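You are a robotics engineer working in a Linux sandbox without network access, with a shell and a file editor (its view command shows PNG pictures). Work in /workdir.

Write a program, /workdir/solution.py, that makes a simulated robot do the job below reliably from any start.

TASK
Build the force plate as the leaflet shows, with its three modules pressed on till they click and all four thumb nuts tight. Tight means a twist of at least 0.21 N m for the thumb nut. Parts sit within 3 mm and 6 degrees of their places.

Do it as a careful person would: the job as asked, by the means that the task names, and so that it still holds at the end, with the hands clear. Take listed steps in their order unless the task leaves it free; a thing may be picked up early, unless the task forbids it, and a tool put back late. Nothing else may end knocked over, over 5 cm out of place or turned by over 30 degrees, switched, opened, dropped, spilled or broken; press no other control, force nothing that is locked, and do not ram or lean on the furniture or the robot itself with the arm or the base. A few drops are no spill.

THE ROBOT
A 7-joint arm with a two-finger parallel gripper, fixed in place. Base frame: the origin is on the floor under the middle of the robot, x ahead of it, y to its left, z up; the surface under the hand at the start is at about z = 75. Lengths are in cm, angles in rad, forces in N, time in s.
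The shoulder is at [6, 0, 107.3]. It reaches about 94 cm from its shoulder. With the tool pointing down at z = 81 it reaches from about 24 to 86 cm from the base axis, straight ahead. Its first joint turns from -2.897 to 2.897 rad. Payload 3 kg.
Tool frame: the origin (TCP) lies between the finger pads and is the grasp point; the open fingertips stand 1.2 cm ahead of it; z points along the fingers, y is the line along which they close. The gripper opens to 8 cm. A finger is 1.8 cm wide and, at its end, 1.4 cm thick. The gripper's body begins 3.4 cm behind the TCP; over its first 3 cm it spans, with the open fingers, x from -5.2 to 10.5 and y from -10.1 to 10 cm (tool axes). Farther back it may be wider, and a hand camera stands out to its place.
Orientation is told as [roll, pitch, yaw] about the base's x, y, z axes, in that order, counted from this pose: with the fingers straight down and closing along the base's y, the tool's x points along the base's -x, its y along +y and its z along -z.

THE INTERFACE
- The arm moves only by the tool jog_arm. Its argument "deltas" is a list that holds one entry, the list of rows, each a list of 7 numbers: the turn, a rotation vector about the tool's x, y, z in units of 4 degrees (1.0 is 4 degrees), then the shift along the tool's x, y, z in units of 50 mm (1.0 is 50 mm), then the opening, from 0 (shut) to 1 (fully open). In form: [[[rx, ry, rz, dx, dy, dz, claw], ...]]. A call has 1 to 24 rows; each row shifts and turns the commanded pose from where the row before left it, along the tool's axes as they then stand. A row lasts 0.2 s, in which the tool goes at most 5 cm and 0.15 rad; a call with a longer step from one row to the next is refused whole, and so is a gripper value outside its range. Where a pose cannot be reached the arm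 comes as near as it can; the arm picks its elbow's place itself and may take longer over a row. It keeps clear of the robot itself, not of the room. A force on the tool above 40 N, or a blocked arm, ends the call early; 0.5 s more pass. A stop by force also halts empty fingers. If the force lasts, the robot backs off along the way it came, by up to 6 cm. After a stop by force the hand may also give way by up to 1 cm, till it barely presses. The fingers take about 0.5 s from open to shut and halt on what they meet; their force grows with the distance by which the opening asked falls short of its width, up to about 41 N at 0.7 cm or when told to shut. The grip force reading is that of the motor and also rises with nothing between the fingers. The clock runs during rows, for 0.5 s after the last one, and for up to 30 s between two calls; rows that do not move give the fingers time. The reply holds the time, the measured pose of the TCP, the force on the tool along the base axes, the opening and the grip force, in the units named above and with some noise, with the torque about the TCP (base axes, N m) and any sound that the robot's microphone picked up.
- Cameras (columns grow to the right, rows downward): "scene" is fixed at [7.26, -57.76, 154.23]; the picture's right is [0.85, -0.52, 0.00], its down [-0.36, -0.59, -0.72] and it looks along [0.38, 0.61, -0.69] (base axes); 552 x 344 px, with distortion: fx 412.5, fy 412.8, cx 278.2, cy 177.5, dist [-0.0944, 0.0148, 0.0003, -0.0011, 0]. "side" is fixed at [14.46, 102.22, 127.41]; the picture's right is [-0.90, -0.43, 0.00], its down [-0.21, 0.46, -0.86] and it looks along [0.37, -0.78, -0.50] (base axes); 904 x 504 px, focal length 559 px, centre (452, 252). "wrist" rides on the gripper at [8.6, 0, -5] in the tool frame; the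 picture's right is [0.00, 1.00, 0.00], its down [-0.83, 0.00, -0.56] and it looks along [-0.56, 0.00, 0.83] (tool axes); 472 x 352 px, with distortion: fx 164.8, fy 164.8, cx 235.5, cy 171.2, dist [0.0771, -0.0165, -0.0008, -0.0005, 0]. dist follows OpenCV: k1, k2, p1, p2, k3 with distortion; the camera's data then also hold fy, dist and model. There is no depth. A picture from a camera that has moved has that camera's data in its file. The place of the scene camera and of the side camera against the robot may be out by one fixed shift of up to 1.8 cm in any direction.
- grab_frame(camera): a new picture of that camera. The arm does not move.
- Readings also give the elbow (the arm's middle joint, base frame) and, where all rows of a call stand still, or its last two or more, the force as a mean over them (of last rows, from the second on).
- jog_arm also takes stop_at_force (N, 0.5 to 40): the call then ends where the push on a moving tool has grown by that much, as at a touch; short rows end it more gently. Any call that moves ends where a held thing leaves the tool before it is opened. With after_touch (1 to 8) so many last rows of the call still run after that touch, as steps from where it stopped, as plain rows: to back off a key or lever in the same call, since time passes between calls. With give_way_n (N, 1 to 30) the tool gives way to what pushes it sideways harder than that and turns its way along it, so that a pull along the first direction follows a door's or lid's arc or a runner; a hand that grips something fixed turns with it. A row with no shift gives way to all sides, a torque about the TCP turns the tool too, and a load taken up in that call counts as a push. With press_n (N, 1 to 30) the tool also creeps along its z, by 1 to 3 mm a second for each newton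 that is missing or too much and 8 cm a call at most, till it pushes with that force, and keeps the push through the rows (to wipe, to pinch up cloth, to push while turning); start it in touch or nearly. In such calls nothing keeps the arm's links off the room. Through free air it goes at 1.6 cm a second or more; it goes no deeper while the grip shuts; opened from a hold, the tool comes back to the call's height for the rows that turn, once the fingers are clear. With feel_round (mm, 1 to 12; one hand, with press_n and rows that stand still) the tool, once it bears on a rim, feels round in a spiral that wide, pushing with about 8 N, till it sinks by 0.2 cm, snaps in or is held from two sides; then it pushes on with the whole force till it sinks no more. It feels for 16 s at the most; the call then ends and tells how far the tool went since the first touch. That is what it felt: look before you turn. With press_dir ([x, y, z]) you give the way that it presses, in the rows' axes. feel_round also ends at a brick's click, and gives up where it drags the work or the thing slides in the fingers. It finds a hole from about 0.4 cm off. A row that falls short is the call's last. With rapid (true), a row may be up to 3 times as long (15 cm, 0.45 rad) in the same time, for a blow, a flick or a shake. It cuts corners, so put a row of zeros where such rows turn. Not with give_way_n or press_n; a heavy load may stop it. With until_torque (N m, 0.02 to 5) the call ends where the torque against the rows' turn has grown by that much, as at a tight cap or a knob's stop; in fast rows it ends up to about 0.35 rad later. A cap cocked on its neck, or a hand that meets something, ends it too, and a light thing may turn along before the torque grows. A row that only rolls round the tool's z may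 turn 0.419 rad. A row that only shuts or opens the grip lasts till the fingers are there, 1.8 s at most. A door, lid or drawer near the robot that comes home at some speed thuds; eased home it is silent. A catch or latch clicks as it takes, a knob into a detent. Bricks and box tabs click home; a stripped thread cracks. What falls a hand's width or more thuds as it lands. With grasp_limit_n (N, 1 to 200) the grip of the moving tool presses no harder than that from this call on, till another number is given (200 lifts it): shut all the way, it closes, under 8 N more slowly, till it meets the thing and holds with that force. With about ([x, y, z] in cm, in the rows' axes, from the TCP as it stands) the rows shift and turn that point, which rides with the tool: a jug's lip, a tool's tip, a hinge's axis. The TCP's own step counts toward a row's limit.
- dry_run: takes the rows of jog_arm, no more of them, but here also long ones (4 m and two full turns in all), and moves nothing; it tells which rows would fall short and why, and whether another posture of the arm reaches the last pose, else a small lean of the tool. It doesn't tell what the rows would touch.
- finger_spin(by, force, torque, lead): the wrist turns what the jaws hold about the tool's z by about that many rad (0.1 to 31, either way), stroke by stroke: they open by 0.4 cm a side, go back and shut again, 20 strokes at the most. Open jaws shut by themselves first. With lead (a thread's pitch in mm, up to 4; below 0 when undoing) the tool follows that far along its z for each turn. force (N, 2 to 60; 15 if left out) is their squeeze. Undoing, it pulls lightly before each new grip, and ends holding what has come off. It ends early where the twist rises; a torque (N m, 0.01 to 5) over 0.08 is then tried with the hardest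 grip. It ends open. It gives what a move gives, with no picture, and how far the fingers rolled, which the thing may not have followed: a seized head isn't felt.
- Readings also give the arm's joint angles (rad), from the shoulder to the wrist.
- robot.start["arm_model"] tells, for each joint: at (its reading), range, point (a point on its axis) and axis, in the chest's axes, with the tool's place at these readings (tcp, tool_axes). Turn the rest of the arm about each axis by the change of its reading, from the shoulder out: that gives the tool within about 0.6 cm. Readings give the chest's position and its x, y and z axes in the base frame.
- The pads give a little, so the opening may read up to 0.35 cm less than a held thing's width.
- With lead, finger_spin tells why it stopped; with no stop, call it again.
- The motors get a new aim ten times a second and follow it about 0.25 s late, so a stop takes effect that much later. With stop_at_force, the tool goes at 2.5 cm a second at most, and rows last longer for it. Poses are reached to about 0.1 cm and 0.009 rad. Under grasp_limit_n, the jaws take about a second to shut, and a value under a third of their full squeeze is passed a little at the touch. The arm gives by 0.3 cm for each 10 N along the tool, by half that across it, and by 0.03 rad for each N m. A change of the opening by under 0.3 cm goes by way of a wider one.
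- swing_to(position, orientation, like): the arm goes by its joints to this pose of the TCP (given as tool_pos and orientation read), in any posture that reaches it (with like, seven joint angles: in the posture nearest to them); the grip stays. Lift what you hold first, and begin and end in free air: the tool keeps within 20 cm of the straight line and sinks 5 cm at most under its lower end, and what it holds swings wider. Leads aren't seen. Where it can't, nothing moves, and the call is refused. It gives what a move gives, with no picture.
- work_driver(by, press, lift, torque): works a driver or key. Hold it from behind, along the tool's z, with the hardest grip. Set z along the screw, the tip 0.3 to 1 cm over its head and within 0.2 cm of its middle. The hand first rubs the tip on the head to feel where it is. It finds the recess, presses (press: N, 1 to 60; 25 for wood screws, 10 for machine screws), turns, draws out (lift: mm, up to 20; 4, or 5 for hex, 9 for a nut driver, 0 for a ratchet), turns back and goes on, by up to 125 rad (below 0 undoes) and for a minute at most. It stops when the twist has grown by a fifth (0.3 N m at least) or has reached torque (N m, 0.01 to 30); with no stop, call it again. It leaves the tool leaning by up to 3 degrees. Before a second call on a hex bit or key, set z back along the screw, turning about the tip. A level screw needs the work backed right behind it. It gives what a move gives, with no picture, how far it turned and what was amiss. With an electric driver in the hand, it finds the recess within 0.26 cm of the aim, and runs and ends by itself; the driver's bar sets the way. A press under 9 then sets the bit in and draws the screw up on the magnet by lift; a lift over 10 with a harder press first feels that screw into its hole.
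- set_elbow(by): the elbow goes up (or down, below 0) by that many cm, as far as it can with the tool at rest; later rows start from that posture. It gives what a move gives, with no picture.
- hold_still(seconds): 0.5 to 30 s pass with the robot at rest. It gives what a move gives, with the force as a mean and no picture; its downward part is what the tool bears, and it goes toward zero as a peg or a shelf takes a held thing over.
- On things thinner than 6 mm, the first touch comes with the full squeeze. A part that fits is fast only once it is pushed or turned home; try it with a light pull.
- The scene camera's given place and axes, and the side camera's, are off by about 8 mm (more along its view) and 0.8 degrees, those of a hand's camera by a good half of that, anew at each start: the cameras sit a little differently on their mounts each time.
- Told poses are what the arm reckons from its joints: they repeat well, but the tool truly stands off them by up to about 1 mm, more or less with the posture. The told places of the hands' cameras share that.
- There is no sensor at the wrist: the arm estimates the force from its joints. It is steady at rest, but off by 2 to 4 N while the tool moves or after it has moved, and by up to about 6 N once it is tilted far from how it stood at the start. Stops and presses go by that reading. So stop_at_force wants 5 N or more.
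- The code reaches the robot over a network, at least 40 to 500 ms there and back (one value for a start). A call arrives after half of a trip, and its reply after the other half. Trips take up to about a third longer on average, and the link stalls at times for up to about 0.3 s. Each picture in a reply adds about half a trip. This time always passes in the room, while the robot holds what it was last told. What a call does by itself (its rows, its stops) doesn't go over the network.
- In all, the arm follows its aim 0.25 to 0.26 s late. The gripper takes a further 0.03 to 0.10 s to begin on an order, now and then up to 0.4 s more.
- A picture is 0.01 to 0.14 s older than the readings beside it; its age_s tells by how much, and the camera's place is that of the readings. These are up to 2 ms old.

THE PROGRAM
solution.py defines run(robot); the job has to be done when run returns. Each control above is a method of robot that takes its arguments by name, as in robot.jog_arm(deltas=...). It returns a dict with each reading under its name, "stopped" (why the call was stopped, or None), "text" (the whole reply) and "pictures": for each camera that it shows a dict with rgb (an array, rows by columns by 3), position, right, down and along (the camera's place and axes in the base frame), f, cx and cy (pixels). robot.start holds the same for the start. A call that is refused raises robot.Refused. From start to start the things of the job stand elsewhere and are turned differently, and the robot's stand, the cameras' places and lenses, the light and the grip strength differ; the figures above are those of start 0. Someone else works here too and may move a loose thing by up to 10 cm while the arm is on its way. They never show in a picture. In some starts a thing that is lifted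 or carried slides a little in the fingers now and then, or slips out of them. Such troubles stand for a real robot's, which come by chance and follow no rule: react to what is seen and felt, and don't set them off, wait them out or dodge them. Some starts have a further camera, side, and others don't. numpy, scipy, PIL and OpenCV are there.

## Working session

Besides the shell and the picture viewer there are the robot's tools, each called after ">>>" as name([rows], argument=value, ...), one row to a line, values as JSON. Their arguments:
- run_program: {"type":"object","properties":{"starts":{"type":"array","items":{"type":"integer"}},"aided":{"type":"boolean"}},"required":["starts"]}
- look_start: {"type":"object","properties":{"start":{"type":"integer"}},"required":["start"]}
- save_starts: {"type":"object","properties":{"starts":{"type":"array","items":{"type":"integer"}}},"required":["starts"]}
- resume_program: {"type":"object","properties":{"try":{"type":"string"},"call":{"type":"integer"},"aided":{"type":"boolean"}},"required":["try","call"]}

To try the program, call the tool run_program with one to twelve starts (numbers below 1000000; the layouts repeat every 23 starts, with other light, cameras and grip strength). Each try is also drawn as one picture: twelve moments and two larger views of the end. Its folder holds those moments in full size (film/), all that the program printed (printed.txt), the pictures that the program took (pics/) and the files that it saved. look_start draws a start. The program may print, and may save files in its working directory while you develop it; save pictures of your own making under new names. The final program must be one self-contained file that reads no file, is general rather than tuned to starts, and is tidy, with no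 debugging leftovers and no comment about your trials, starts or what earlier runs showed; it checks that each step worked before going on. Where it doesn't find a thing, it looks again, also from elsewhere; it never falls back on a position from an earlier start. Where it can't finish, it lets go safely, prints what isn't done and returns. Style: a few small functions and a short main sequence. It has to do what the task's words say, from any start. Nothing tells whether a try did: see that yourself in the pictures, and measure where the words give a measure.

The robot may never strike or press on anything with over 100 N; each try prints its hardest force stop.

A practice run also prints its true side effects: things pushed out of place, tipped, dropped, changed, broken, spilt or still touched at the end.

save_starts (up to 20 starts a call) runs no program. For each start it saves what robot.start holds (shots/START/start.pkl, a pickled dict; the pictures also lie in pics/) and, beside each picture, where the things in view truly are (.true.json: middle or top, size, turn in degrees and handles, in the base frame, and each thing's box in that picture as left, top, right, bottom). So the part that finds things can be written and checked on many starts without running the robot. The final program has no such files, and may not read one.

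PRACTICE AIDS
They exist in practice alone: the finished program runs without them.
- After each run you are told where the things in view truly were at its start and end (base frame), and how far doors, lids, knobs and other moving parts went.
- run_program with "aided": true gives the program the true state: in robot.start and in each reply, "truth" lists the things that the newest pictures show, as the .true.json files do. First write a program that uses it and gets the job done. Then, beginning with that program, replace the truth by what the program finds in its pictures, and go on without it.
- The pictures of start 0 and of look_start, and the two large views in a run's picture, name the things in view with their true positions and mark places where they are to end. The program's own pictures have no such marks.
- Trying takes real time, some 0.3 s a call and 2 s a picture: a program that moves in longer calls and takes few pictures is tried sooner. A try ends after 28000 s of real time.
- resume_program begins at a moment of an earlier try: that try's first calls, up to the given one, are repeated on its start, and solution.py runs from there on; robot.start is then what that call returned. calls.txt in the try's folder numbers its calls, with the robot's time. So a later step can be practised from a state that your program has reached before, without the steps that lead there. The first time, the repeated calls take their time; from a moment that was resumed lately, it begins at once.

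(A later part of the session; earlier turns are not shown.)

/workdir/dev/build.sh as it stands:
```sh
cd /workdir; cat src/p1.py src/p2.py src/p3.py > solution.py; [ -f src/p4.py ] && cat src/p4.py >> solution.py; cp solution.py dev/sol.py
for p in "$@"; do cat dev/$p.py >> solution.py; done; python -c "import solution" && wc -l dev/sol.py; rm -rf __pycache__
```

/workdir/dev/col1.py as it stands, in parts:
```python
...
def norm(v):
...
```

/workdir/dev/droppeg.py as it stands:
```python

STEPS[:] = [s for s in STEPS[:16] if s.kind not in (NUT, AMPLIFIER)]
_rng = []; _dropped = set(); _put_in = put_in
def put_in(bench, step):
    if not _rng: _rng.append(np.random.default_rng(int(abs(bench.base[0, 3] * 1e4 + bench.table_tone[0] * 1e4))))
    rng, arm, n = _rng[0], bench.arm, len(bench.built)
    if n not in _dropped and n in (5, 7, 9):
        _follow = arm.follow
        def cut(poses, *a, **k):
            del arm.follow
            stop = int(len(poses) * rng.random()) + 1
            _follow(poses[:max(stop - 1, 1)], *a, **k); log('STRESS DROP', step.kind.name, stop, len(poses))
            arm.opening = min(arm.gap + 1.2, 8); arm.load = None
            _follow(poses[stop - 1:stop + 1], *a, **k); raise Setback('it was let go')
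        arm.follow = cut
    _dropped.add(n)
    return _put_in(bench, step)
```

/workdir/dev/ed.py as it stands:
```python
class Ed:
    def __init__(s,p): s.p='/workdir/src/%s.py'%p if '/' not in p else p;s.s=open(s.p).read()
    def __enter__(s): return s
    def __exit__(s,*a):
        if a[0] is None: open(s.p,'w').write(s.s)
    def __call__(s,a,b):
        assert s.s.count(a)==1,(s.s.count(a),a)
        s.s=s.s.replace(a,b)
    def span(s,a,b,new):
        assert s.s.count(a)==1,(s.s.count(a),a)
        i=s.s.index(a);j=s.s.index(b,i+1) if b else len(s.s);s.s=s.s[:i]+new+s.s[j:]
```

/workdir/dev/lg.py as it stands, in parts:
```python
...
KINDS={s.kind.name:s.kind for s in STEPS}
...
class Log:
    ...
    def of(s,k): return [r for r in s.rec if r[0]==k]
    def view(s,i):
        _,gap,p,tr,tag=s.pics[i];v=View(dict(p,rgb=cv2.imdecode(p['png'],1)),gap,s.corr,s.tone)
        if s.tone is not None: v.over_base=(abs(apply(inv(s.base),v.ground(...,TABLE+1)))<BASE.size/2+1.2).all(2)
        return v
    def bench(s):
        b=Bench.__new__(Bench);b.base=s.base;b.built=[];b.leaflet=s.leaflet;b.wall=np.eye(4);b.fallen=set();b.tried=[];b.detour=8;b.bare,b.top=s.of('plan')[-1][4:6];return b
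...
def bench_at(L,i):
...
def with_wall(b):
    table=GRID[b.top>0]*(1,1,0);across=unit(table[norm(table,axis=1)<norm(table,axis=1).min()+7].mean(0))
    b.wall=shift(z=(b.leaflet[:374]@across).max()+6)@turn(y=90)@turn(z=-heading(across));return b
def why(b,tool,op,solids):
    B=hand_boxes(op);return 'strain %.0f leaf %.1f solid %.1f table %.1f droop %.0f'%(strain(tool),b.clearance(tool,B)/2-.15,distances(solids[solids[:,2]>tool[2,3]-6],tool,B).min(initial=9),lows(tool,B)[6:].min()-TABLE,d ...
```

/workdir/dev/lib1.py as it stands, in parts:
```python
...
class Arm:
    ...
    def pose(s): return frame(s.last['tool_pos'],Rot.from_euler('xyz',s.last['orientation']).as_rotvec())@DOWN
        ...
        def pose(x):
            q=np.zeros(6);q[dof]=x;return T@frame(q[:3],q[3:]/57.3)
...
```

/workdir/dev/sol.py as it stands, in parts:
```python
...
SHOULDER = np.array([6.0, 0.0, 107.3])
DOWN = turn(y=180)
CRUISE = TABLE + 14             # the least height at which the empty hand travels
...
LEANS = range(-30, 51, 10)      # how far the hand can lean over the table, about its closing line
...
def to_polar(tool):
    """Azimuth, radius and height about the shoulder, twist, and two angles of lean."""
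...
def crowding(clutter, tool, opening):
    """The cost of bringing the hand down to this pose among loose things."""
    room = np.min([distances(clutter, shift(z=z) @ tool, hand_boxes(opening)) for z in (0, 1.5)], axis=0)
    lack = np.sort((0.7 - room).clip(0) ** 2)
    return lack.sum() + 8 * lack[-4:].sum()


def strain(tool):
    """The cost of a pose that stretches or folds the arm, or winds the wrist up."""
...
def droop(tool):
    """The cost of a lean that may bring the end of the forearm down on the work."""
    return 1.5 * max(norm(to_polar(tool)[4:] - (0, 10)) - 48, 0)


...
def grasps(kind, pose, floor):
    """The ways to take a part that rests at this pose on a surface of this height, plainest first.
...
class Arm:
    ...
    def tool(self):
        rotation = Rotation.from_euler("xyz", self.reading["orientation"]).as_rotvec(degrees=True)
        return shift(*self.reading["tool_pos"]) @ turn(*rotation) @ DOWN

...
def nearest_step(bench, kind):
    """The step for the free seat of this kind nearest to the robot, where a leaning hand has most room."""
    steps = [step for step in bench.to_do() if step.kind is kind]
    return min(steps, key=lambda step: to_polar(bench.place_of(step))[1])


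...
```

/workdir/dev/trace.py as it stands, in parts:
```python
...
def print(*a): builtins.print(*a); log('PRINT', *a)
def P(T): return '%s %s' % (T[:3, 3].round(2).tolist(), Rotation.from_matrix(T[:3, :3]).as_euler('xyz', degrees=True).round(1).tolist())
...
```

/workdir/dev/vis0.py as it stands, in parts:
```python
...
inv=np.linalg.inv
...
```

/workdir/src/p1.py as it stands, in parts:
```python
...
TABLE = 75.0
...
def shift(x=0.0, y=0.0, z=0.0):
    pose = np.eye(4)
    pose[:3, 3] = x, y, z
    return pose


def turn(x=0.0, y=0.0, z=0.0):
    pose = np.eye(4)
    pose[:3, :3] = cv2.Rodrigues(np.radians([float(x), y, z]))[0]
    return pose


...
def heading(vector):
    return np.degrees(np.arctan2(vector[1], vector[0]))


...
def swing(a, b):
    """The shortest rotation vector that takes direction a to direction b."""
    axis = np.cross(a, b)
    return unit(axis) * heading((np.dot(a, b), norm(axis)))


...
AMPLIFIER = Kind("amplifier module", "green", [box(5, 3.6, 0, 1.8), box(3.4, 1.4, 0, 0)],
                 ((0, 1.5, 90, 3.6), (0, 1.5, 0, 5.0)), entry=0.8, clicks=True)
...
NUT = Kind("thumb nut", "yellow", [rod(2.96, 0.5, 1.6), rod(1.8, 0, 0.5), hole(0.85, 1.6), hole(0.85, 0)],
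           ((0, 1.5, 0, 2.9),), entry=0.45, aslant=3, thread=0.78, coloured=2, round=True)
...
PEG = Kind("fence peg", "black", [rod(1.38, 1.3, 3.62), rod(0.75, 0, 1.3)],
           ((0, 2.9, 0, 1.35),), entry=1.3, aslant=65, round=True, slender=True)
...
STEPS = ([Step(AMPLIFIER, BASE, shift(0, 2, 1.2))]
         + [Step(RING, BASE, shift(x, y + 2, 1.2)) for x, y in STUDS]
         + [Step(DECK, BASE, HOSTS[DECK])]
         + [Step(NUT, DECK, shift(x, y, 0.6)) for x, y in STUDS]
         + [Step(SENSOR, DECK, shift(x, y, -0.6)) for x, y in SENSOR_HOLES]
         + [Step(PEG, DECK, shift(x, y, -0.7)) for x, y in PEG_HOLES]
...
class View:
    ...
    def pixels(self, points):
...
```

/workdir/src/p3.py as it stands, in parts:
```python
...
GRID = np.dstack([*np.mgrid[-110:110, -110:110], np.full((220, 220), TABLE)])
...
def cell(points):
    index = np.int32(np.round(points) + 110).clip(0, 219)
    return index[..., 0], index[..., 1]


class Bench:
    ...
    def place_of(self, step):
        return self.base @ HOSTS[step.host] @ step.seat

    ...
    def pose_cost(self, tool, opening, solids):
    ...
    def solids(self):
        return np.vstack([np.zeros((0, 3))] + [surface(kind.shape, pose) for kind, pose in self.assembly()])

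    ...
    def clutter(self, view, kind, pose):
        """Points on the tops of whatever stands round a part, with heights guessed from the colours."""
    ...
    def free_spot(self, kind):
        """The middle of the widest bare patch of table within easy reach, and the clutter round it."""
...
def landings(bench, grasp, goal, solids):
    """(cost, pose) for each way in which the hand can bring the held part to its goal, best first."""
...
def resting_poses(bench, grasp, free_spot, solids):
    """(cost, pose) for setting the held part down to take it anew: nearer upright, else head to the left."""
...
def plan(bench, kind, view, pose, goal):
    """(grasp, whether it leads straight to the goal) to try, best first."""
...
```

```bash
cd /workdir/dev; cat > t78.py <<'E'
from lg import *
from multiprocessing import Pool
STEPS[:] = [s for s in STEPS[:16] if s.kind not in (NUT, AMPLIFIER)]
def one(a):
    run,xy=a;L=Log(run);P=[r for r in L.of('plan') if norm(r[3][:2,3]-xy)<.1][0]
    b=with_wall(bench_at(L,P[1]));K=PEG;S=b.solids();v=L.view(P[1]);cl=b.clutter(v,K,P[3]);G=b.place_of(nearest_step(b,K));o=[run+str(xy)+' head %.0f'%((heading(P[3][:,2])-heading(P[3][:3,3]-SHOULDER))%360)]
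    for g in grasps(K,P[3],TABLE):
        a=norm(swing(g.held[:3,2],(0,0,-1)))
        if a<55 and g.width<2 and g.cost<4.1:
            l=landings(b,g,G,S)
            o.append('   plain %d %.1f %s %s crowd %.1f cruise %.0f land %s'%(a,g.held[0,2],to_polar(g.tool)[3:].round(),why(b,g.tool,g.opening,S),crowding(cl,g.tool,g.opening),strain(shift(z=CRUISE-g.tool[2,3])@g.tool),l and '%.1f'%l[0][0]))
    g,d=plan(b,K,v,P[3],G)[0];o.append('   best %.1f %s %s %s crowd %.1f'%(g.cost,d,to_polar(g.tool)[3:].round(),why(b,g.tool,g.opening,S),crowding(cl,g.tool,g.opening)))
    im=np.uint8(v.rgb.clip(0,255)).copy()
    for u in v.pixels(cl): cv2.circle(im,tuple(int(a) for a in u),0,(255,0,0),-1)
    return '\n'.join(o),im
R=Pool(2).map(one,[('048_start139',(59.25,3.92)),('048_start139',(57.85,4.5)),('048_start145',(10.71,47.77)),('048_start145',(15.33,48.93)),('048_start159',(46.49,31.55)),('048_start159',(46.78,32.03))])
print('\n'.join(r[0] for r in R));I=[r[1] for r in R]
cv2.imwrite('/tmp/a.png',np.vstack([np.hstack(I[:3]),np.hstack(I[3:])])[...,::-1])
E
timeout 550 python t78.py
```

```text
048_start139(59.25, 3.92) head 116
   plain 49 -0.8 [113. -37. -16.] strain 0 leaf 14.3 solid 9.0 table 1.6 droop 0 crowd 40.2 cruise 0 land []
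   plain 39 -0.6 [113. -46. -19.] strain 0 leaf 13.8 solid 9.0 table 0.4 droop 10 crowd 132.6 cruise 0 land 2.5
   best 12.3 True [112. -46. -19.] strain 0 leaf 12.7 solid 9.0 table 0.4 droop 10 crowd 0.9
048_start139(57.85, 4.5) head 265
   plain 49 -0.8 [-92.  40.  -1.] strain 1 leaf 21.1 solid 9.0 table 1.6 droop 0 crowd 0.0 cruise 1 land 94.4
   plain 39 -0.6 [-92.  50.  -2.] strain 1 leaf 21.7 solid 9.0 table 0.4 droop 5 crowd 0.0 cruise 1 land 2.7
   best 6.3 True [-92.  50.  -2.] strain 1 leaf 21.7 solid 9.0 table 0.4 droop 5 crowd 0.0
048_start145(10.71, 47.77) head 307
   plain 50 -0.8 [-51.  31.  25.] strain 0 leaf 9.3 solid 0.4 table 1.6 droop 0 crowd 7.0 cruise 0 land 21.8
   plain 40 -0.6 [-51.  39.  32.] strain 0 leaf 7.0 solid -0.4 table 0.4 droop 0 crowd 46.6 cruise 0 land 2.7
   best 0.1 False [-51.   0.  -0.] strain 0 leaf 15.2 solid 4.8 table 4.7 droop 0 crowd 0.0
048_start145(15.33, 48.93) head 93
   plain 49 -0.8 [ 90. -40.  -0.] strain 0 leaf 14.7 solid 4.8 table 1.6 droop 0 crowd 7.0 cruise 0 land []
   plain 39 -0.6 [ 90. -50.  -0.] strain 0 leaf 14.9 solid 4.8 table 0.4 droop 5 crowd 45.4 cruise 0 land 2.4
   best 10.9 True [112. -46. -19.] strain 0 leaf 16.6 solid 5.8 table 0.4 droop 10 crowd 0.0
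048_start159(46.49, 31.55) head 112
   plain 49 -0.8 [109. -38. -13.] strain 0 leaf 8.4 solid -0.3 table 1.6 droop 0 crowd 0.0 cruise 0 land 129.1
   plain 39 -0.6 [109. -47. -16.] strain 0 leaf 8.4 solid -0.5 table 0.4 droop 9 crowd 0.0 cruise 0 land 2.4
   best 0.0 False [109.   0.  -0.] strain 0 leaf 8.6 solid 3.6 table 4.7 droop 0 crowd 0.0
048_start159(46.78, 32.03) head 113
   plain 49 -0.8 [110. -38. -14.] strain 0 leaf 8.2 solid -0.9 table 1.6 droop 0 crowd 0.0 cruise 0 land 133.7
   plain 39 -0.6 [110. -47. -17.] strain 0 leaf 8.2 solid -0.9 table 0.4 droop 9 crowd 0.0 cruise 0 land 2.4
   best 0.0 False [110.   0.  -0.] strain 0 leaf 8.4 solid 3.0 table 4.7 droop 0 crowd 0.0
```

View /tmp/a.png

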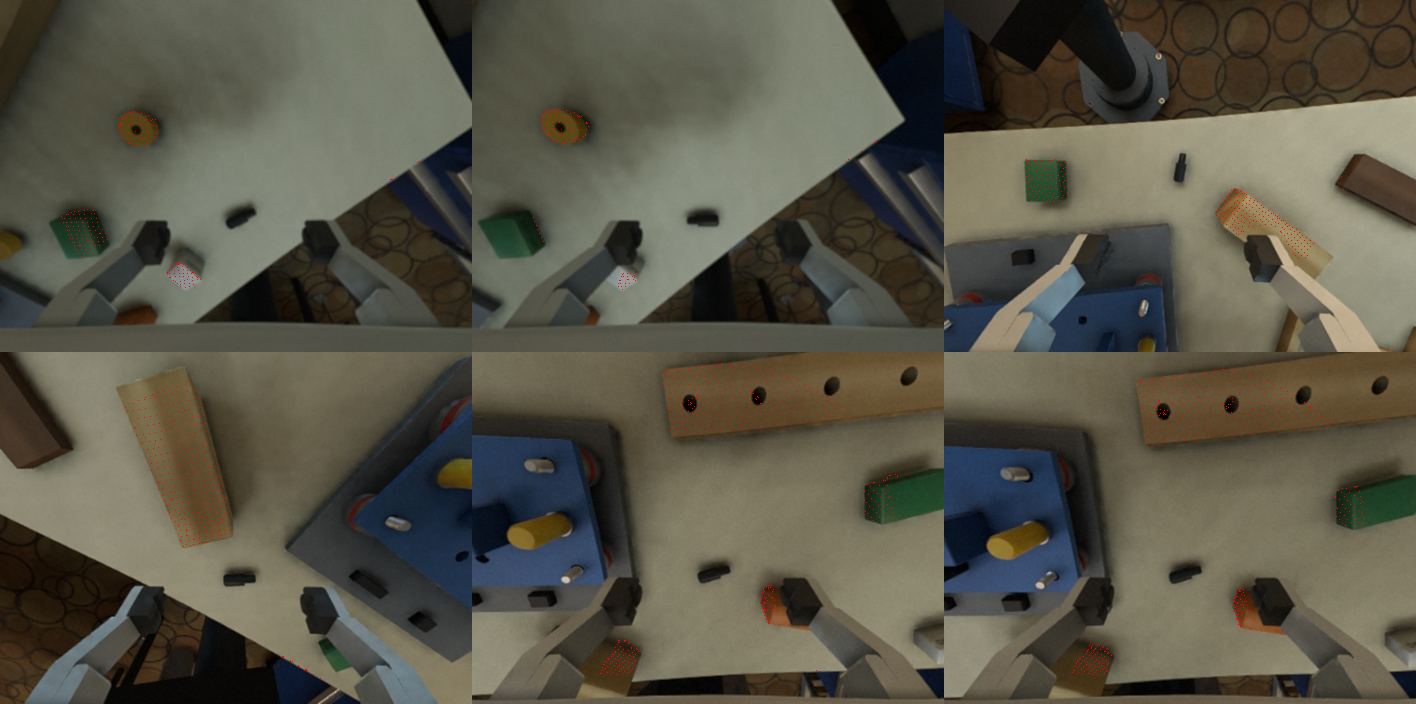

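```bash
cd /workdir/dev; sed -n '/def free_spot/,/^$/p;/^def resting_poses/,/^$/p' src041/p3.py; cd ..; for s in 143 120 150 118 159 152 145 139; do echo == $s; sed -n '/^MOUNT 5/,$p' runs/048_start$s/out.txt | grep -E "^(FOUND .*(90.0|8[0-9]\.[0-9]), [-0-9.]*\]|PLAN.*STAGE|SET_DOWN)" -A0 | grep -v '^--' | cut -c1-100 | tr '\n' '|' | sed 's/vibration //g;s/fence //g' | cut -c1-700; echo; done
```

```text
    def free_spot(self):
        """The middle of the widest bare patch of table within easy reach, and the clutter round it."""
        room = cv2.distanceTransform(self.bare & self.top, cv2.DIST_L2, 3)
        room -= 0.5 * (abs(norm((GRID - SHOULDER)[..., :2], axis=2) - 58) - 10).clip(0)
        point = GRID.reshape(-1, 3)[room.argmax()]
        return point, self.things_round(point)

def resting_poses(bench, grasp, free_spot, solids):
    """(cost, pose) for setting the held part down to take it anew: nearer upright, else head to the left."""
    kind, (point, clutter), options = grasp.kind, free_spot, []
    for lean in LEANS:
        hand = DOWN @ turn(y=lean)
        part = hand @ grasp.held
        topple = norm(kind.settling(part))
        if topple > (2 if kind.slender and abs(part[2, 2]) > 0.5 else 12):
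            continue
        lowest = min(kind.lowest(part), tip_height(hand, grasp.width) - 0.25)
        centred = shift(*-apply(part, kind.middle)[:2], -lowest) @ hand
        for yaw in range(0, 360, 30):
            tool = shift(*point) @ turn(z=yaw) @ centred
            pose = tool @ grasp.held
            if abs(pose[2, 2]) > 0.5 or 50 < (heading(pose[:, 2]) - heading(point - SHOULDER)) % 360 < 130:
                cost = bench.pose_cost(tool, grasp.opening, solids) + 0.3 * crowding(clutter, tool, grasp.opening)
                upset = (1 - pose[2, 2]) * (10 if kind.slender else 25)
                options.append((cost + droop(tool) + bench.detour + 0.3 * topple + upset, pose))
    return sorted((item for item in options if item[0] < BARRED), key=FIRST)

== 143
FOUND sensor [64.13, 53.08, 76.1] [180.0, 87.0, -58.0]|PLAN sensor 99 cost 11.1 [43.9, 79.1, 76.6, -11.9, -2.9, 0.6] open 5.8 STAGE|SET_DOWN 5  t 322.3 real 370 call 194|FOUND sensor [31.77, 49.06, 76.1] [180.0, 87.0, 4.5]|FOUND sensor [20.6, 49.65, 76.1] [180.0, 87.0, 175.8]|FOUND peg [57.74, 46.06, 79.79] [-19.0, 90.0, 0.0]|PLAN peg 279 cost 3.7 [40.8, 72.0, 80.3, -21.8, -0.0, 0.0] open 3.0 STAGE|SET_DOWN 7  t 568.0 real 657 call 335|FOUND peg [54.39, 20.59, 75.75] [-91.3, 90.0, 0.0]|FOUND peg [64.59, 38.36, 75.76] [-163.7, 90.0, 0.0]|PLAN peg 236 cost 5.0 [35.1, 68.2, 76.6, -51.3, 15.6, 12.5] open 2.2 STAGE|SET_DOWN 9  t 792.7 real 927 call 448|FOUND peg [32.43, 46.22, 75.77] [179.4, 90.0

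== 120

== 150

== 118
FOUND sensor [56.65, 3.8, 76.1] [-180.0, 87.0, 77.2]|PLAN sensor 536 cost 6.4 [0.7, 49.9, 76.6, 76.5, 29.2, -7.0] open 3.2 STAGE|SET_DOWN 5  t 348.8 real 405 call 214|FOUND sensor [50.07, 25.54, 76.07] [180.0, 87.0, 165.0]|FOUND peg [48.64, 42.94, 79.69] [40.1, 90.0, 0.0]|PLAN peg 728 cost 5.1 [42.5, 60.8, 80.6, 97.4, 29.7, 3.9] open 3.0 STAGE|SET_DOWN 10  t 849.9 real 936 call 503|

== 159
FOUND peg [46.34, 43.65, 75.72] [46.5, 90.0, 0.0]|PLAN peg 592 cost 0.0 [44.5, 59.3, 76.3, 89.1, -0.0, -0.0] open 3.0 STAGE|SET_DOWN 7  t 451.7 real 546 call 288|FOUND peg [46.49, 31.55, 75.75] [-150.0, 90.0, 0.0]|FOUND peg [53.99, 57.87, 75.73] [22.3, 90.0, 0.0]|PLAN peg 52 cost 12.5 [49.0, 75.7, 76.6, 198.7, 12.8, -37.9] open 5.2 STAGE|SET_DOWN 9  t 685.3 real 810 call 422|FOUND peg [46.78, 32.03, 75.76] [-151.3, 90.0, 0.0]|FOUND peg [38.75, 45.75, 79.69] [-109.5, 90.0, 0.0]|FOUND peg [38.72, 45.75, 79.73] [-107.8, 90.0, 0.0]|

== 152
FOUND sensor [51.55, 37.98, 76.03] [180.0, 87.0, -161.5]|PLAN sensor 225 cost 15.3 [38.7, 62.4, 76.5, 23.8, 4.0, -9.2] open 5.5 STAGE|SET_DOWN 5  t 341.7 real 405 call 220|FOUND sensor [50.44, 11.25, 76.05] [180.0, 87.0, -99.8]|FOUND peg [59.98, 45.5, 75.74] [-154.1, 90.0, 0.0]|PLAN peg 706 cost 0.0 [42.3, 69.5, 76.3, 111.8, -0.0, 0.0] open 3.0 STAGE|SET_DOWN 7  t 533.6 real 624 call 333|FOUND peg [43.7, 27.44, 75.71] [-90.6, 90.0, 0.0]|

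== 145
FOUND peg [61.25, 49.79, 75.68] [-166.0, 90.0, 56.5]|PLAN peg 43 cost 8.2 [42.0, 71.5, 76.5, 0.5, 0.1, -10.0] open 3.0 STAGE|PLAN peg 51 cost 6.0 [42.0, 71.9, 76.5, -3.8, -0.7, -10.0] open 3.0 STAGE|SET_DOWN 7  t 386.5 real 503 call 254|FOUND peg [10.71, 47.77, 75.69] [179.8, 90.0, -149.0]|FOUND peg [25.9, 39.86, 75.76] [-131.7, 90.0, 0.0]|FOUND peg [25.98, 41.12, 75.7] [142.8, 90.0, 0.0]|PLAN peg 296 cost 13.9 [66.3, 42.5, 76.4, 60.9, -0.0, -0.0] open 8.0 STAGE|SET_DOWN 7  t 548.4 real 698 call 338|FOUND peg [15.33, 48.93, 75.73] [-172.7, 90.0, 0.0]|SET_DOWN 7  t 663.6 real 988 call 392|FOUND peg [57.08, 7.87, 75.73] [-91.8, 90.0, 0.0]|FOUND peg [52.81, 8.38, 75.74] [-26.0, 90.0, 0.0]|

== 139
FOUND peg [59.14, 44.03, 75.77] [33.9, 90.0, 0.0]|PLAN peg 161 cost 8.3 [38.2, 69.5, 76.4, 17.8, -0.0, -0.0] open 4.4 STAGE|FOUND peg [59.13, 44.02, 75.76] [33.6, 90.0, 0.0]|PLAN peg 180 cost 4.5 [37.4, 69.9, 76.3, 109.0, -0.0, 0.0] open 3.0 STAGE|SET_DOWN 9  t 682.0 real 818 call 408|FOUND peg [59.25, 3.92, 75.75] [-119.9, 90.0, 0.0]|FOUND peg [43.09, 43.06, 79.72] [-155.0, 90.0, 0.0]|FOUND peg [40.83, 37.19, 76.93] [54.2, 90.0, 0.0]|SET_DOWN 10  t 1071.2 real 1463 call 630|FOUND peg [57.85, 4.5, 75.71] [90.1, 90.0, 0.0]|
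```

```bash
cd /workdir/dev; cp -r ../src src048; cat > /tmp/e.py <<'E'
from ed import Ed
with Ed('p3') as e:
    e('''    def free_spot(self, kind):''','''    def free_spot(self):''')
    e('''        radius = norm((GRID - SHOULDER)[..., :2], axis=2)
        room -= (abs(radius - 49) - 3).clip(0) if kind.slender else 0.5 * (abs(radius - 58) - 10).clip(0)
''','''        room -= 0.5 * (abs(norm((GRID - SHOULDER)[..., :2], axis=2) - 55) - 8).clip(0)
''')
    e("bench.solids(), bench.free_spot(kind)","bench.solids(), bench.free_spot()")
    e('''def resting_poses(bench, grasp, free_spot, solids):
    """(cost, pose) for setting the held part down to take it anew: nearer upright, else head to the left."""
    kind, (point, clutter), options = grasp.kind, free_spot, []
''','''def resting_poses(bench, grasp, free_spot, solids):
    """(cost, pose) for setting the held part down to take it anew: nearer upright, else with room at its head."""
    def effort(tool):
        return (bench.pose_cost(tool, grasp.opening, solids) + droop(tool)
                + 0.3 * crowding(clutter, tool, grasp.opening))

    @lru_cache(maxsize=None)
    def retaking(head):
        return min(effort(shift(*point + (0, 0, 1.6)) @ turn(z=head) @ DOWN @ turn(y=LEANS[-1])) / 2, 8)

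    kind, (point, clutter), options = grasp.kind, free_spot, []
''')
    e('''            if abs(pose[2, 2]) > 0.5 or 50 < (heading(pose[:, 2]) - heading(point - SHOULDER)) % 360 < 130:
                cost = bench.pose_cost(tool, grasp.opening, solids) + 0.3 * crowding(clutter, tool, grasp.opening)
                upset = (1 - pose[2, 2]) * (2 + bench.detour if kind.slender else 25)
                options.append((cost + droop(tool) + bench.detour + 0.3 * topple + upset, pose))
''','''            upset = (1 - pose[2, 2]) * (bench.detour if kind.slender else 25)
            later = retaking(round(heading(pose[:, 2]), -1)) if abs(pose[2, 2]) < 0.5 else 0
            options.append((effort(tool) + bench.detour + 0.3 * topple + upset + later, pose))
''')
with Ed('p4') as e:
    e("bench.free_spot(grasp.kind)","bench.free_spot()")
E
PYTHONPATH=. python /tmp/e.py; cd ..; bash dev/build.sh trace droppeg; cd dev
cat > t79.py <<'E'
from lg import *
from multiprocessing import Pool
STEPS[:] = [s for s in STEPS[:16] if s.kind not in (NUT, AMPLIFIER)]
def one(a):
    run,xy=a;L=Log(run);P=[r for r in L.of('plan') if norm(r[3][:2,3]-xy)<.1][0]
    b=with_wall(bench_at(L,P[1]));K=KINDS[P[2]];S=b.solids();v=L.view(P[1]);G=b.place_of(nearest_step(b,K));t=time.time()
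    g,d=plan(b,K,v,P[3],G)[0];fs=b.free_spot();o=['%s %s best %.1f %s %s (%.0fs) spot %s r %.0f room %.0f'%(run[-3:],K.name,g.cost,d,to_polar(g.tool)[3:].round(),time.time()-t,fs[0][:2],to_polar(shift(*fs[0]))[1],cv2.distanceTransform(b.bare&b.top,cv2.DIST_L2,3)[cell(fs[0])])]
    for c,T in resting_poses(b,g,fs,S)[:1]:
        again=shift(*fs[0]+(0,0,1.6))@turn(z=heading(T[:,2]))@DOWN@turn(y=50)
        o.append('    %.1f up %.1f head %.0f put %s again %s %s crowd %.1f'%(c,T[2,2],(heading(T[:,2])-heading(fs[0]-SHOULDER))%360,to_polar(T@inv(g.held))[3:].round(),to_polar(again)[3:].round(),why(b,again,3,S),crowding(fs[1],again,3)))
    return '\n'.join(o)
print('\n'.join(Pool(2).map(one,[('048_start139',(59.13,44.02)),('048_start143',(64.13,53.08)),('048_start143',(57.74,46.06)),('048_start143',(64.59,38.36)),('048_start118',(48.64,42.94)),('048_start145',(61.25,49.79)),('048_start145',(25.98,41.12)),('048_start159',(46.34,43.65)),('048_start159',(53.99,57.87)),('048_start152',(59.98,45.5))])))
E
timeout 550 python t79.py
```

```text
1690 dev/sol.py
139 fence peg best 1.4 False [109.  -9.  -3.] (15s) spot [68.  0.] r 62 room 11
    16.9 up 0.0 head 300 put [120.  -9.  -5.] again [-60.  43.  25.] strain 0 leaf 20.8 solid 9.0 table 0.4 droop 0 crowd 0.0
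143 vibration sensor best 4.4 False [168.  -5.  -9.] (11s) spot [57. 24.] r 56 room 8
    17.7 up -0.0 head 35 put [125.  -8.  -6.] again [ 35. -29.  41.] strain 0 leaf 6.2 solid 1.9 table 0.4 droop 0 crowd 0.2
143 fence peg best 3.7 False [-22.  -0.   0.] (13s) spot [60. 21.] r 58 room 11
    16.8 up -0.0 head 39 put [38.  0. -0.] again [ 39. -31.  39.] strain 0 leaf 6.2 solid 2.8 table 0.4 droop 0 crowd 0.0
143 fence peg best 5.0 False [-51.  16.  12.] (15s) spot [64. 21.] r 62 room 10
    16.9 up -0.0 head 310 put [130. -15. -13.] again [-50.  38.  32.] strain 0 leaf 10.5 solid 9.0 table 0.4 droop 0 crowd 0.0
118 fence peg best 5.1 False [97. 30.  4.] (18s) spot [50. 17.] r 47 room 10
    11.9 up 1.0 head 189 put [ 9. -9. 59.] again [189.   8. -49.] strain 1024 leaf 15.8 solid 8.6 table 0.4 droop 18 crowd 0.0
145 fence peg best 8.2 False [  0.   0. -10.] (12s) spot [63.  7.] r 57 room 11
    16.9 up -0.0 head 323 put [143.   6.   8.] again [-37.  30.  40.] strain 0 leaf 15.5 solid 9.0 table 0.4 droop 0 crowd 0.0
145 fence peg best 35.2 False [-29.   0.  -0.] (15s) spot [63.  7.] r 57 room 11
    16.9 up -0.0 head 323 put [143.   0.   0.] again [-37.  30.  40.] strain 0 leaf 15.5 solid 9.0 table 0.4 droop 0 crowd 0.0
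159 fence peg best 0.0 False [89. -0. -0.] (14s) spot [11. 53.] r 53 room 8
    17.5 up -0.0 head 335 put [156.   0.   0.] again [-25.  21.  45.] strain 0 leaf 6.8 solid 1.6 table 0.4 droop 0 crowd 3.3
159 fence peg best 31.4 True [-116.   44.  -25.] (11s) spot [47. 35.] r 54 room 9
    20.8 up 0.2 head 320 put [-40.  26.  31.] again [-40.  32.  38.] strain 0 leaf 6.2 solid 2.6 table 0.4 droop 0 crowd 11.6
152 fence peg best 0.0 False [112.  -0.   0.] (18s) spot [69.  5.] r 63 room 9
    16.8 up -0.0 head 55 put [55.  0. -0.] again [ 55. -41.  28.] strain 0 leaf 10.1 solid 9.0 table 0.4 droop 0 crowd 0.0
```

```bash
cd /workdir/dev; sed -e 's/^STEPS\[:\] = .*/STEPS[:] = STEPS[:6] + STEPS[10:11] + STEPS[13:15] + STEPS[18:]/' -e 's/n in (5, 7, 9)/n in (2, 6, 7, 9, 10)/' droppeg.py > dropmix.py; cd ..; bash dev/build.sh trace dropmix; awk 'length>120' dev/sol.py
```

```text
1690 dev/sol.py
```

>>> run_program(starts=[143,159,145,139,152,142])

```text
start 143: the program ran to its end; ended at 1133 s after 707 calls; force stops 0; side effects: none; picture: runs/049_start143/film.png
truly, at the start (base frame, cm): force plate base middle [50.2, 49.7, 77.6], turned -45.0 degrees; load ring middle [40.3, 29.6, 76.1], turned -24.0 degrees; load ring middle [91.4, 13.1, 76.1], turned 141.0 degrees; load ring middle [74.6, 18.5, 76.1], turned 88.0 degrees; load ring middle [71.3, 4.9, 76.1], turned -141.0 degrees; deck plate middle [13.0, 76.5, 76.6], turned 103.0 degrees; fence peg middle [73.2, 49.3, 76.8], turned 159.0 degrees; fence peg middle [69.6, 55.2, 76.8], turned 82.0 degrees; fence peg middle [64.9, 21.3, 76.8], turned 23.0 degrees; fence peg middle [63.2, 10.6, 76.8], turned 48.0 degrees; vibration sensor middle [65.6, 53.7, 77.1], turned 13.0 degrees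; vibration sensor middle [53.5, 18.7, 77.1], turned 170.0 degrees; backing board middle [28.7, 59.9, 75.6], turned 50.0 degrees; pine test piece middle [54.2, 66.6, 77.2], turned -46.0 degrees; amplifier module middle [39.2, 38.8, 75.9], turned 176.0 degrees; battery module middle [73.3, 10.8, 76.5], turned 117.0 degrees
truly, at the end (base frame, cm): force plate base middle [50.2, 49.7, 77.6], turned -45.0 degrees; load ring middle [47.1, 61.4, 77.3], turned 26.0 degrees; load ring middle [62.0, 46.7, 77.3], turned 134.0 degrees; load ring middle [41.2, 55.4, 77.3], turned 134.0 degrees; load ring middle [56.0, 40.6, 77.3], turned -105.0 degrees; deck plate middle [51.5, 51.1, 80.0], turned -45.0 degrees; fence peg middle [56.2, 50.7, 79.5], turned 92.0 degrees; fence peg middle [69.6, 55.2, 76.8], turned 82.0 degrees; fence peg middle [64.9, 21.3, 76.8], turned 23.0 degrees; fence peg middle [46.8, 51.5, 79.5], turned 139.0 degrees; vibration sensor middle [65.6, 53.7, 77.1], turned 13.0 degrees; vibration sensor middle [44.1, 58.5, 79.9], turned 179.0 degrees; backing board middle [28.7, 59.9, 75.6], turned 50.0 degrees; pine test piece middle [54.2, 66.6, 77.2], turned -46.0 degrees; amplifier module middle [51.6, 51.1, 77.1], turned 135.0 degrees; battery module middle [42.1, 47.5, 77.8], turned 135.0 degrees
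load ring: it was let go; trying again
solution.py:1720: UserWarning: Gimbal lock detected. Setting third angle to zero since it is not possible to uniquely determine all angles.
  try: f(*a, **k)
vibration sensor: it was let go; trying again
fence peg: it was let go; trying again
fence peg: it slipped out of the fingers; trying again
battery module: it was let go; trying again
radio module: it was let go; trying again
radio module: it slipped out of the fingers; trying again
Stopped: 34 is not a number from 1 to 30. Not done: radio module

start 159: the program ran to its end; ended at 1096 s after 724 calls; force stops 3, the hardest at 44 N; side effects: none; picture: runs/049_start159/film.png
truly, at the start (base frame, cm): force plate base middle [34.5, 52.9, 77.6], turned -51.0 degrees; load ring middle [33.4, 29.8, 76.1], turned 82.0 degrees; load ring middle [39.7, 17.2, 76.1], turned -177.0 degrees; load ring middle [55.5, 34.0, 76.1], turned 3.0 degrees; load ring middle [55.9, 14.6, 76.1], turned -63.0 degrees; deck plate middle [11.9, 73.7, 77.5], turned 31.0 degrees; fence peg middle [61.1, 45.3, 76.8], turned -36.0 degrees; fence peg middle [77.2, 35.6, 76.8], turned 152.0 degrees; fence peg middle [81.2, 31.8, 76.8], turned 24.0 degrees; fence peg middle [47.3, 40.5, 76.8], turned 144.0 degrees; vibration sensor middle [60.6, 8.4, 77.1], turned -103.0 degrees; vibration sensor middle [50.3, 9.4, 77.1], turned 94.0 degrees; backing board middle [10.6, 64.2, 75.6], turned 165.0 degrees; pine test piece middle [25.5, 36.6, 77.2], turned 101.0 degrees; amplifier module middle [62.3, 25.2, 75.9], turned -33.0 degrees; battery module middle [47.4, 23.5, 76.5], turned 120.0 degrees
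truly, at the end (base frame, cm): force plate base middle [34.8, 52.4, 77.6], turned -50.0 degrees; load ring middle [39.9, 43.0, 77.3], turned 86.0 degrees; load ring middle [46.3, 48.3, 77.3], turned -145.0 degrees; load ring middle [32.8, 64.4, 77.3], turned -18.0 degrees; load ring middle [26.3, 59.0, 77.3], turned -3.0 degrees; deck plate middle [36.3, 53.8, 80.0], turned -49.0 degrees; fence peg middle [61.1, 45.3, 76.8], turned -36.0 degrees; fence peg middle [77.2, 35.6, 76.8], turned 152.0 degrees; fence peg middle [31.6, 54.5, 79.5], turned 53.0 degrees; fence peg middle [40.9, 53.1, 79.5], turned 115.0 degrees; vibration sensor middle [29.4, 61.7, 79.9], turned 131.0 degrees; vibration sensor middle [50.3, 9.4, 77.1], turned 94.0 degrees; backing board middle [9.2, 63.1, 75.6], turned 153.0 degrees; pine test piece middle [25.5, 36.6, 77.2], turned 101.0 degrees; amplifier module middle [36.3, 53.7, 77.1], turned -50.0 degrees; battery module middle [26.4, 50.8, 77.8], turned 131.0 degrees
load ring: it was let go; trying again
load ring: it slipped out of the fingers; trying again
load ring: it slipped out of the fingers; trying again
deck plate: it slipped out of the fingers; trying again
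deck plate: the arm was stopped on its way; trying again
deck plate: the arm was stopped on its way; trying again
deck plate: the arm was stopped on its way; trying again
deck plate: it slipped out of the fingers; trying again
vibration sensor: it was let go; trying again
vibration sensor: it is not seen in its place; trying again
fence peg: it was let go; trying again
battery module: it was let go; trying again
radio module: it slipped out of the fingers; trying again
radio module: it slipped out of the fingers; trying again
The force plate is built.

start 145: the program ran to its end; ended at 1346 s after 837 calls; force stops 0; side effects: none; picture: runs/049_start145/film.png
truly, at the start (base frame, cm): force plate base middle [35.4, 49.5, 77.6], turned -45.0 degrees; load ring middle [56.9, 30.1, 76.1], turned -108.0 degrees; load ring middle [30.8, 31.6, 76.1], turned -6.0 degrees; load ring middle [45.4, 20.3, 76.1], turned -167.0 degrees; load ring middle [70.7, 15.6, 76.1], turned -9.0 degrees; deck plate middle [20.4, 82.6, 77.4], turned -148.0 degrees; fence peg middle [39.1, 63.4, 76.8], turned 137.0 degrees; fence peg middle [48.1, 10.7, 76.8], turned -160.0 degrees; fence peg middle [59.3, 47.9, 75.7], turned -53.0 degrees; fence peg middle [51.1, 25.9, 76.8], turned -115.0 degrees; vibration sensor middle [68.7, 40.2, 77.1], turned 31.0 degrees; vibration sensor middle [53.0, 53.8, 77.1], turned -151.0 degrees; backing board middle [-2.0, 70.0, 75.6], turned 103.0 degrees; pine test piece middle [11.5, 61.6, 77.2], turned -86.0 degrees; amplifier module middle [24.3, 37.3, 75.9], turned -141.0 degrees; battery module middle [65.4, 23.2, 76.5], turned 0.0 degrees
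truly, at the end (base frame, cm): force plate base middle [35.4, 49.5, 77.6], turned -45.0 degrees; load ring middle [47.2, 46.4, 77.3], turned -98.0 degrees; load ring middle [26.4, 55.4, 77.3], turned 23.0 degrees; load ring middle [32.3, 61.3, 77.3], turned -96.0 degrees; load ring middle [41.2, 40.6, 77.3], turned 18.0 degrees; deck plate middle [36.8, 51.0, 80.0], turned 135.0 degrees; fence peg middle [41.1, 53.6, 80.8], turned 159.0 degrees; fence peg middle [48.1, 10.7, 76.8], turned -160.0 degrees; fence peg middle [32.1, 51.4, 79.5], turned 6.0 degrees; fence peg middle [41.5, 50.7, 79.5], turned -89.0 degrees; vibration sensor middle [29.3, 58.5, 79.9], turned 102.0 degrees; vibration sensor middle [53.0, 53.8, 77.1], turned -151.0 degrees; backing board middle [-2.0, 70.0, 75.6], turned 103.0 degrees; pine test piece middle [11.5, 61.6, 77.2], turned -86.0 degrees; amplifier module middle [36.8, 50.9, 77.1], turned -45.0 degrees; battery module middle [27.2, 47.2, 77.7], turned -45.0 degrees
load ring: it was let go; trying again
vibration sensor: it was let go; trying again
fence peg: it was let go; trying again
solution.py:1720: UserWarning: Gimbal lock detected. Setting third angle to zero since it is not possible to uniquely determine all angles.
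  try: f(*a, **k)
fence peg: it is not seen where it was; trying again
battery module: it was let go; trying again
battery module: something is in the way of the fingers; trying again
battery module: something is in the way of the fingers; trying again
battery module: something is in the way of the fingers; trying again
battery module: the fingers did not get a good hold; trying again
radio module: it was let go; trying again
radio module: something is in the way of the fingers; trying again
radio module: something is in the way of the fingers; trying again
The force plate is built.

start 139: the program ran to its end; ended at 1020 s after 607 calls; force stops 0; side effects: none; picture: runs/049_start139/film.png
truly, at the start (base frame, cm): force plate base middle [42.1, 46.2, 77.6], turned -46.0 degrees; load ring middle [64.8, 3.3, 76.1], turned 105.0 degrees; load ring middle [60.2, 12.4, 76.1], turned -44.0 degrees; load ring middle [45.6, 14.3, 76.1], turned 130.0 degrees; load ring middle [65.1, 21.7, 76.1], turned -12.0 degrees; deck plate middle [19.2, 74.4, 78.2], turned -175.0 degrees; fence peg middle [57.9, 50.9, 76.8], turned -136.0 degrees; fence peg middle [83.8, 27.6, 76.8], turned 111.0 degrees; fence peg middle [76.3, 36.7, 76.8], turned -76.0 degrees; fence peg middle [88.5, 16.7, 76.8], turned -151.0 degrees; vibration sensor middle [68.0, 9.2, 77.1], turned -141.0 degrees; vibration sensor middle [61.5, 40.7, 77.1], turned 16.0 degrees; backing board middle [10.8, 53.4, 75.6], turned 162.0 degrees; pine test piece middle [28.5, 37.6, 77.2], turned 149.0 degrees; amplifier module middle [56.6, 23.6, 75.9], turned -176.0 degrees; battery module middle [42.0, 20.4, 76.5], turned -72.0 degrees
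truly, at the end (base frame, cm): force plate base middle [42.1, 46.2, 77.6], turned -46.0 degrees; load ring middle [53.9, 43.0, 77.3], turned 144.0 degrees; load ring middle [47.9, 37.2, 77.3], turned -9.0 degrees; load ring middle [39.2, 58.0, 77.3], turned 31.0 degrees; load ring middle [33.1, 52.2, 77.3], turned 32.0 degrees; deck plate middle [43.5, 47.5, 80.0], turned 135.0 degrees; fence peg middle [48.2, 47.1, 79.5], turned -108.0 degrees; fence peg middle [83.8, 27.6, 76.8], turned 111.0 degrees; fence peg middle [38.8, 47.9, 79.5], turned -152.0 degrees; fence peg middle [88.5, 16.7, 76.8], turned -151.0 degrees; vibration sensor middle [36.1, 55.1, 79.9], turned -95.0 degrees; vibration sensor middle [61.5, 40.7, 77.1], turned 16.0 degrees; backing board middle [10.8, 53.4, 75.6], turned 162.0 degrees; pine test piece middle [28.5, 37.6, 77.2], turned 149.0 degrees; amplifier module middle [43.5, 47.6, 77.1], turned -46.0 degrees; battery module middle [33.9, 44.0, 77.7], turned 134.0 degrees
load ring: it was let go; trying again
vibration sensor: it was let go; trying again
fence peg: it was let go; trying again
solution.py:1720: UserWarning: Gimbal lock detected. Setting third angle to zero since it is not possible to uniquely determine all angles.
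  try: f(*a, **k)
fence peg: something is in the way of the fingers; trying again
fence peg: something is in the way of the fingers; trying again
battery module: it was let go; trying again
radio module: it was let go; trying again
The force plate is built.

start 152: the program ran to its end; ended at 2641 s after 1411 calls; force stops 1, the hardest at 40 N; side effects: none; picture: runs/049_start152/film.png
truly, at the start (base frame, cm): force plate base middle [39.8, 53.6, 77.6], turned 137.0 degrees; load ring middle [74.4, 37.2, 76.1], turned -26.0 degrees; load ring middle [84.4, 17.7, 76.1], turned 55.0 degrees; load ring middle [57.4, 19.6, 76.1], turned 168.0 degrees; load ring middle [36.2, 26.1, 76.1], turned 66.0 degrees; deck plate middle [5.3, 83.8, 76.6], turned -146.0 degrees; fence peg middle [32.5, 40.5, 76.8], turned 120.0 degrees; fence peg middle [29.3, 28.8, 76.8], turned 90.0 degrees; fence peg middle [57.8, 47.8, 76.8], turned 84.0 degrees; fence peg middle [49.3, 23.7, 76.8], turned -59.0 degrees; vibration sensor middle [60.3, 25.0, 77.1], turned -73.0 degrees; vibration sensor middle [50.6, 31.0, 77.1], turned -85.0 degrees; backing board middle [22.5, 43.0, 75.6], turned -64.0 degrees; pine test piece middle [5.3, 61.4, 77.2], turned -12.0 degrees; amplifier module middle [56.3, 34.0, 75.9], turned -43.0 degrees; battery module middle [70.9, 17.4, 76.5], turned 73.0 degrees
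truly, at the end (base frame, cm): force plate base middle [39.8, 53.6, 77.6], turned 137.0 degrees; load ring middle [48.9, 48.0, 77.3], turned 35.0 degrees; load ring middle [27.8, 56.3, 77.3], turned 148.0 degrees; load ring middle [33.7, 62.4, 77.3], turned -145.0 degrees; load ring middle [43.1, 41.9, 77.3], turned 101.0 degrees; deck plate middle [38.3, 52.2, 80.0], turned 137.0 degrees; fence peg middle [43.0, 51.9, 79.5], turned 113.0 degrees; fence peg middle [29.3, 28.8, 76.8], turned 90.0 degrees; fence peg middle [33.6, 52.4, 79.5], turned 62.0 degrees; fence peg middle [49.3, 23.7, 76.8], turned -59.0 degrees; vibration sensor middle [50.1, 41.4, 75.9], turned 55.0 degrees; vibration sensor middle [46.0, 45.1, 79.9], turned -53.0 degrees; backing board middle [22.5, 43.0, 75.6], turned -64.0 degrees; pine test piece middle [5.3, 61.4, 77.2], turned -12.0 degrees; amplifier module middle [38.4, 52.1, 77.1], turned -43.0 degrees; battery module middle [47.9, 56.1, 77.7], turned 137.0 degrees
load ring: it was let go; trying again
vibration sensor: it was let go; trying again
fence peg: it was let go; trying again
solution.py:1720: UserWarning: Gimbal lock detected. Setting third angle to zero since it is not possible to uniquely determine all angles.
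  try: f(*a, **k)
battery module: it was let go; trying again
radio module: it was let go; trying again
radio module: it would not go in; trying again
radio module: it would not go in; trying again
radio module: it would not go in; trying again
radio module: it would not go in; trying again
radio module: it would not go in; trying again
radio module: it is not seen where it was; trying again
radio module: it would not go in; trying again
radio module: it would not go in; trying again
radio module: it would not go in; trying again
radio module: it would not go in; trying again
radio module: it would not go in; trying again
radio module: it would not go in; trying again
The force plate is built.

start 142: the program ran to its end; ended at 1314 s after 752 calls; force stops 1, the hardest at 41 N; side effects: none; picture: runs/049_start142/film.png
truly, at the start (base frame, cm): force plate base middle [33.6, 51.7, 77.6], turned -45.0 degrees; load ring middle [18.2, 47.1, 76.1], turned -9.0 degrees; load ring middle [25.0, 36.2, 76.1], turned 64.0 degrees; load ring middle [58.2, 15.0, 76.1], turned 104.0 degrees; load ring middle [54.1, 8.2, 76.1], turned -66.0 degrees; deck plate middle [-5.2, 76.1, 76.6], turned 53.0 degrees; fence peg middle [31.9, 25.8, 76.8], turned 106.0 degrees; fence peg middle [62.5, 45.5, 76.8], turned -45.0 degrees; fence peg middle [51.5, 55.0, 76.8], turned -157.0 degrees; fence peg middle [65.7, 25.0, 76.8], turned -46.0 degrees; vibration sensor middle [39.5, 18.9, 77.1], turned -63.0 degrees; vibration sensor middle [56.8, 35.3, 75.9], turned 126.0 degrees; backing board middle [2.7, 62.2, 75.6], turned -145.0 degrees; pine test piece middle [14.4, 60.2, 77.2], turned 53.0 degrees; amplifier module middle [52.8, 25.2, 75.9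], turned -18.0 degrees; battery module middle [69.8, 45.1, 76.5], turned -81.0 degrees
truly, at the end (base frame, cm): force plate base middle [33.6, 51.7, 77.6], turned -45.0 degrees; load ring middle [24.6, 57.6, 77.3], turned 20.0 degrees; load ring middle [30.6, 63.4, 77.3], turned 162.0 degrees; load ring middle [39.5, 42.7, 77.3], turned 135.0 degrees; load ring middle [45.4, 48.6, 77.3], turned -155.0 degrees; deck plate middle [35.0, 53.2, 80.0], turned -45.0 degrees; fence peg middle [31.9, 25.8, 76.8], turned 106.0 degrees; fence peg middle [39.7, 52.8, 79.5], turned 0.0 degrees; fence peg middle [47.5, 54.5, 75.7], turned -71.0 degrees; fence peg middle [30.3, 53.5, 79.5], turned 0.0 degrees; vibration sensor middle [27.6, 60.6, 79.9], turned 16.0 degrees; vibration sensor middle [56.8, 35.3, 75.9], turned 126.0 degrees; backing board middle [2.7, 62.2, 75.6], turned -145.0 degrees; pine test piece middle [14.4, 60.2, 77.2], turned 53.0 degrees; amplifier module middle [35.0, 53.1, 77.1], turned -45.0 degrees; battery module middle [25.4, 49.4, 77.7], turned -45.0 degrees
amplifier module: it is not seen where it was; trying again
load ring: it was let go; trying again
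load ring: it slipped out of the fingers; trying again
vibration sensor: it slipped out of the fingers; trying again
vibration sensor: it was let go; trying again
fence peg: it was let go; trying again
solution.py:1720: UserWarning: Gimbal lock detected. Setting third angle to zero since it is not possible to uniquely determine all angles.
  try: f(*a, **k)
fence peg: it would not go in; trying again
battery module: it was let go; trying again
battery module: the fingers did not get a good hold; trying again
battery module: the fingers did not get a good hold; trying again
radio module: it was let go; trying again
radio module: it slipped out of the fingers; trying again
The force plate is built.
```

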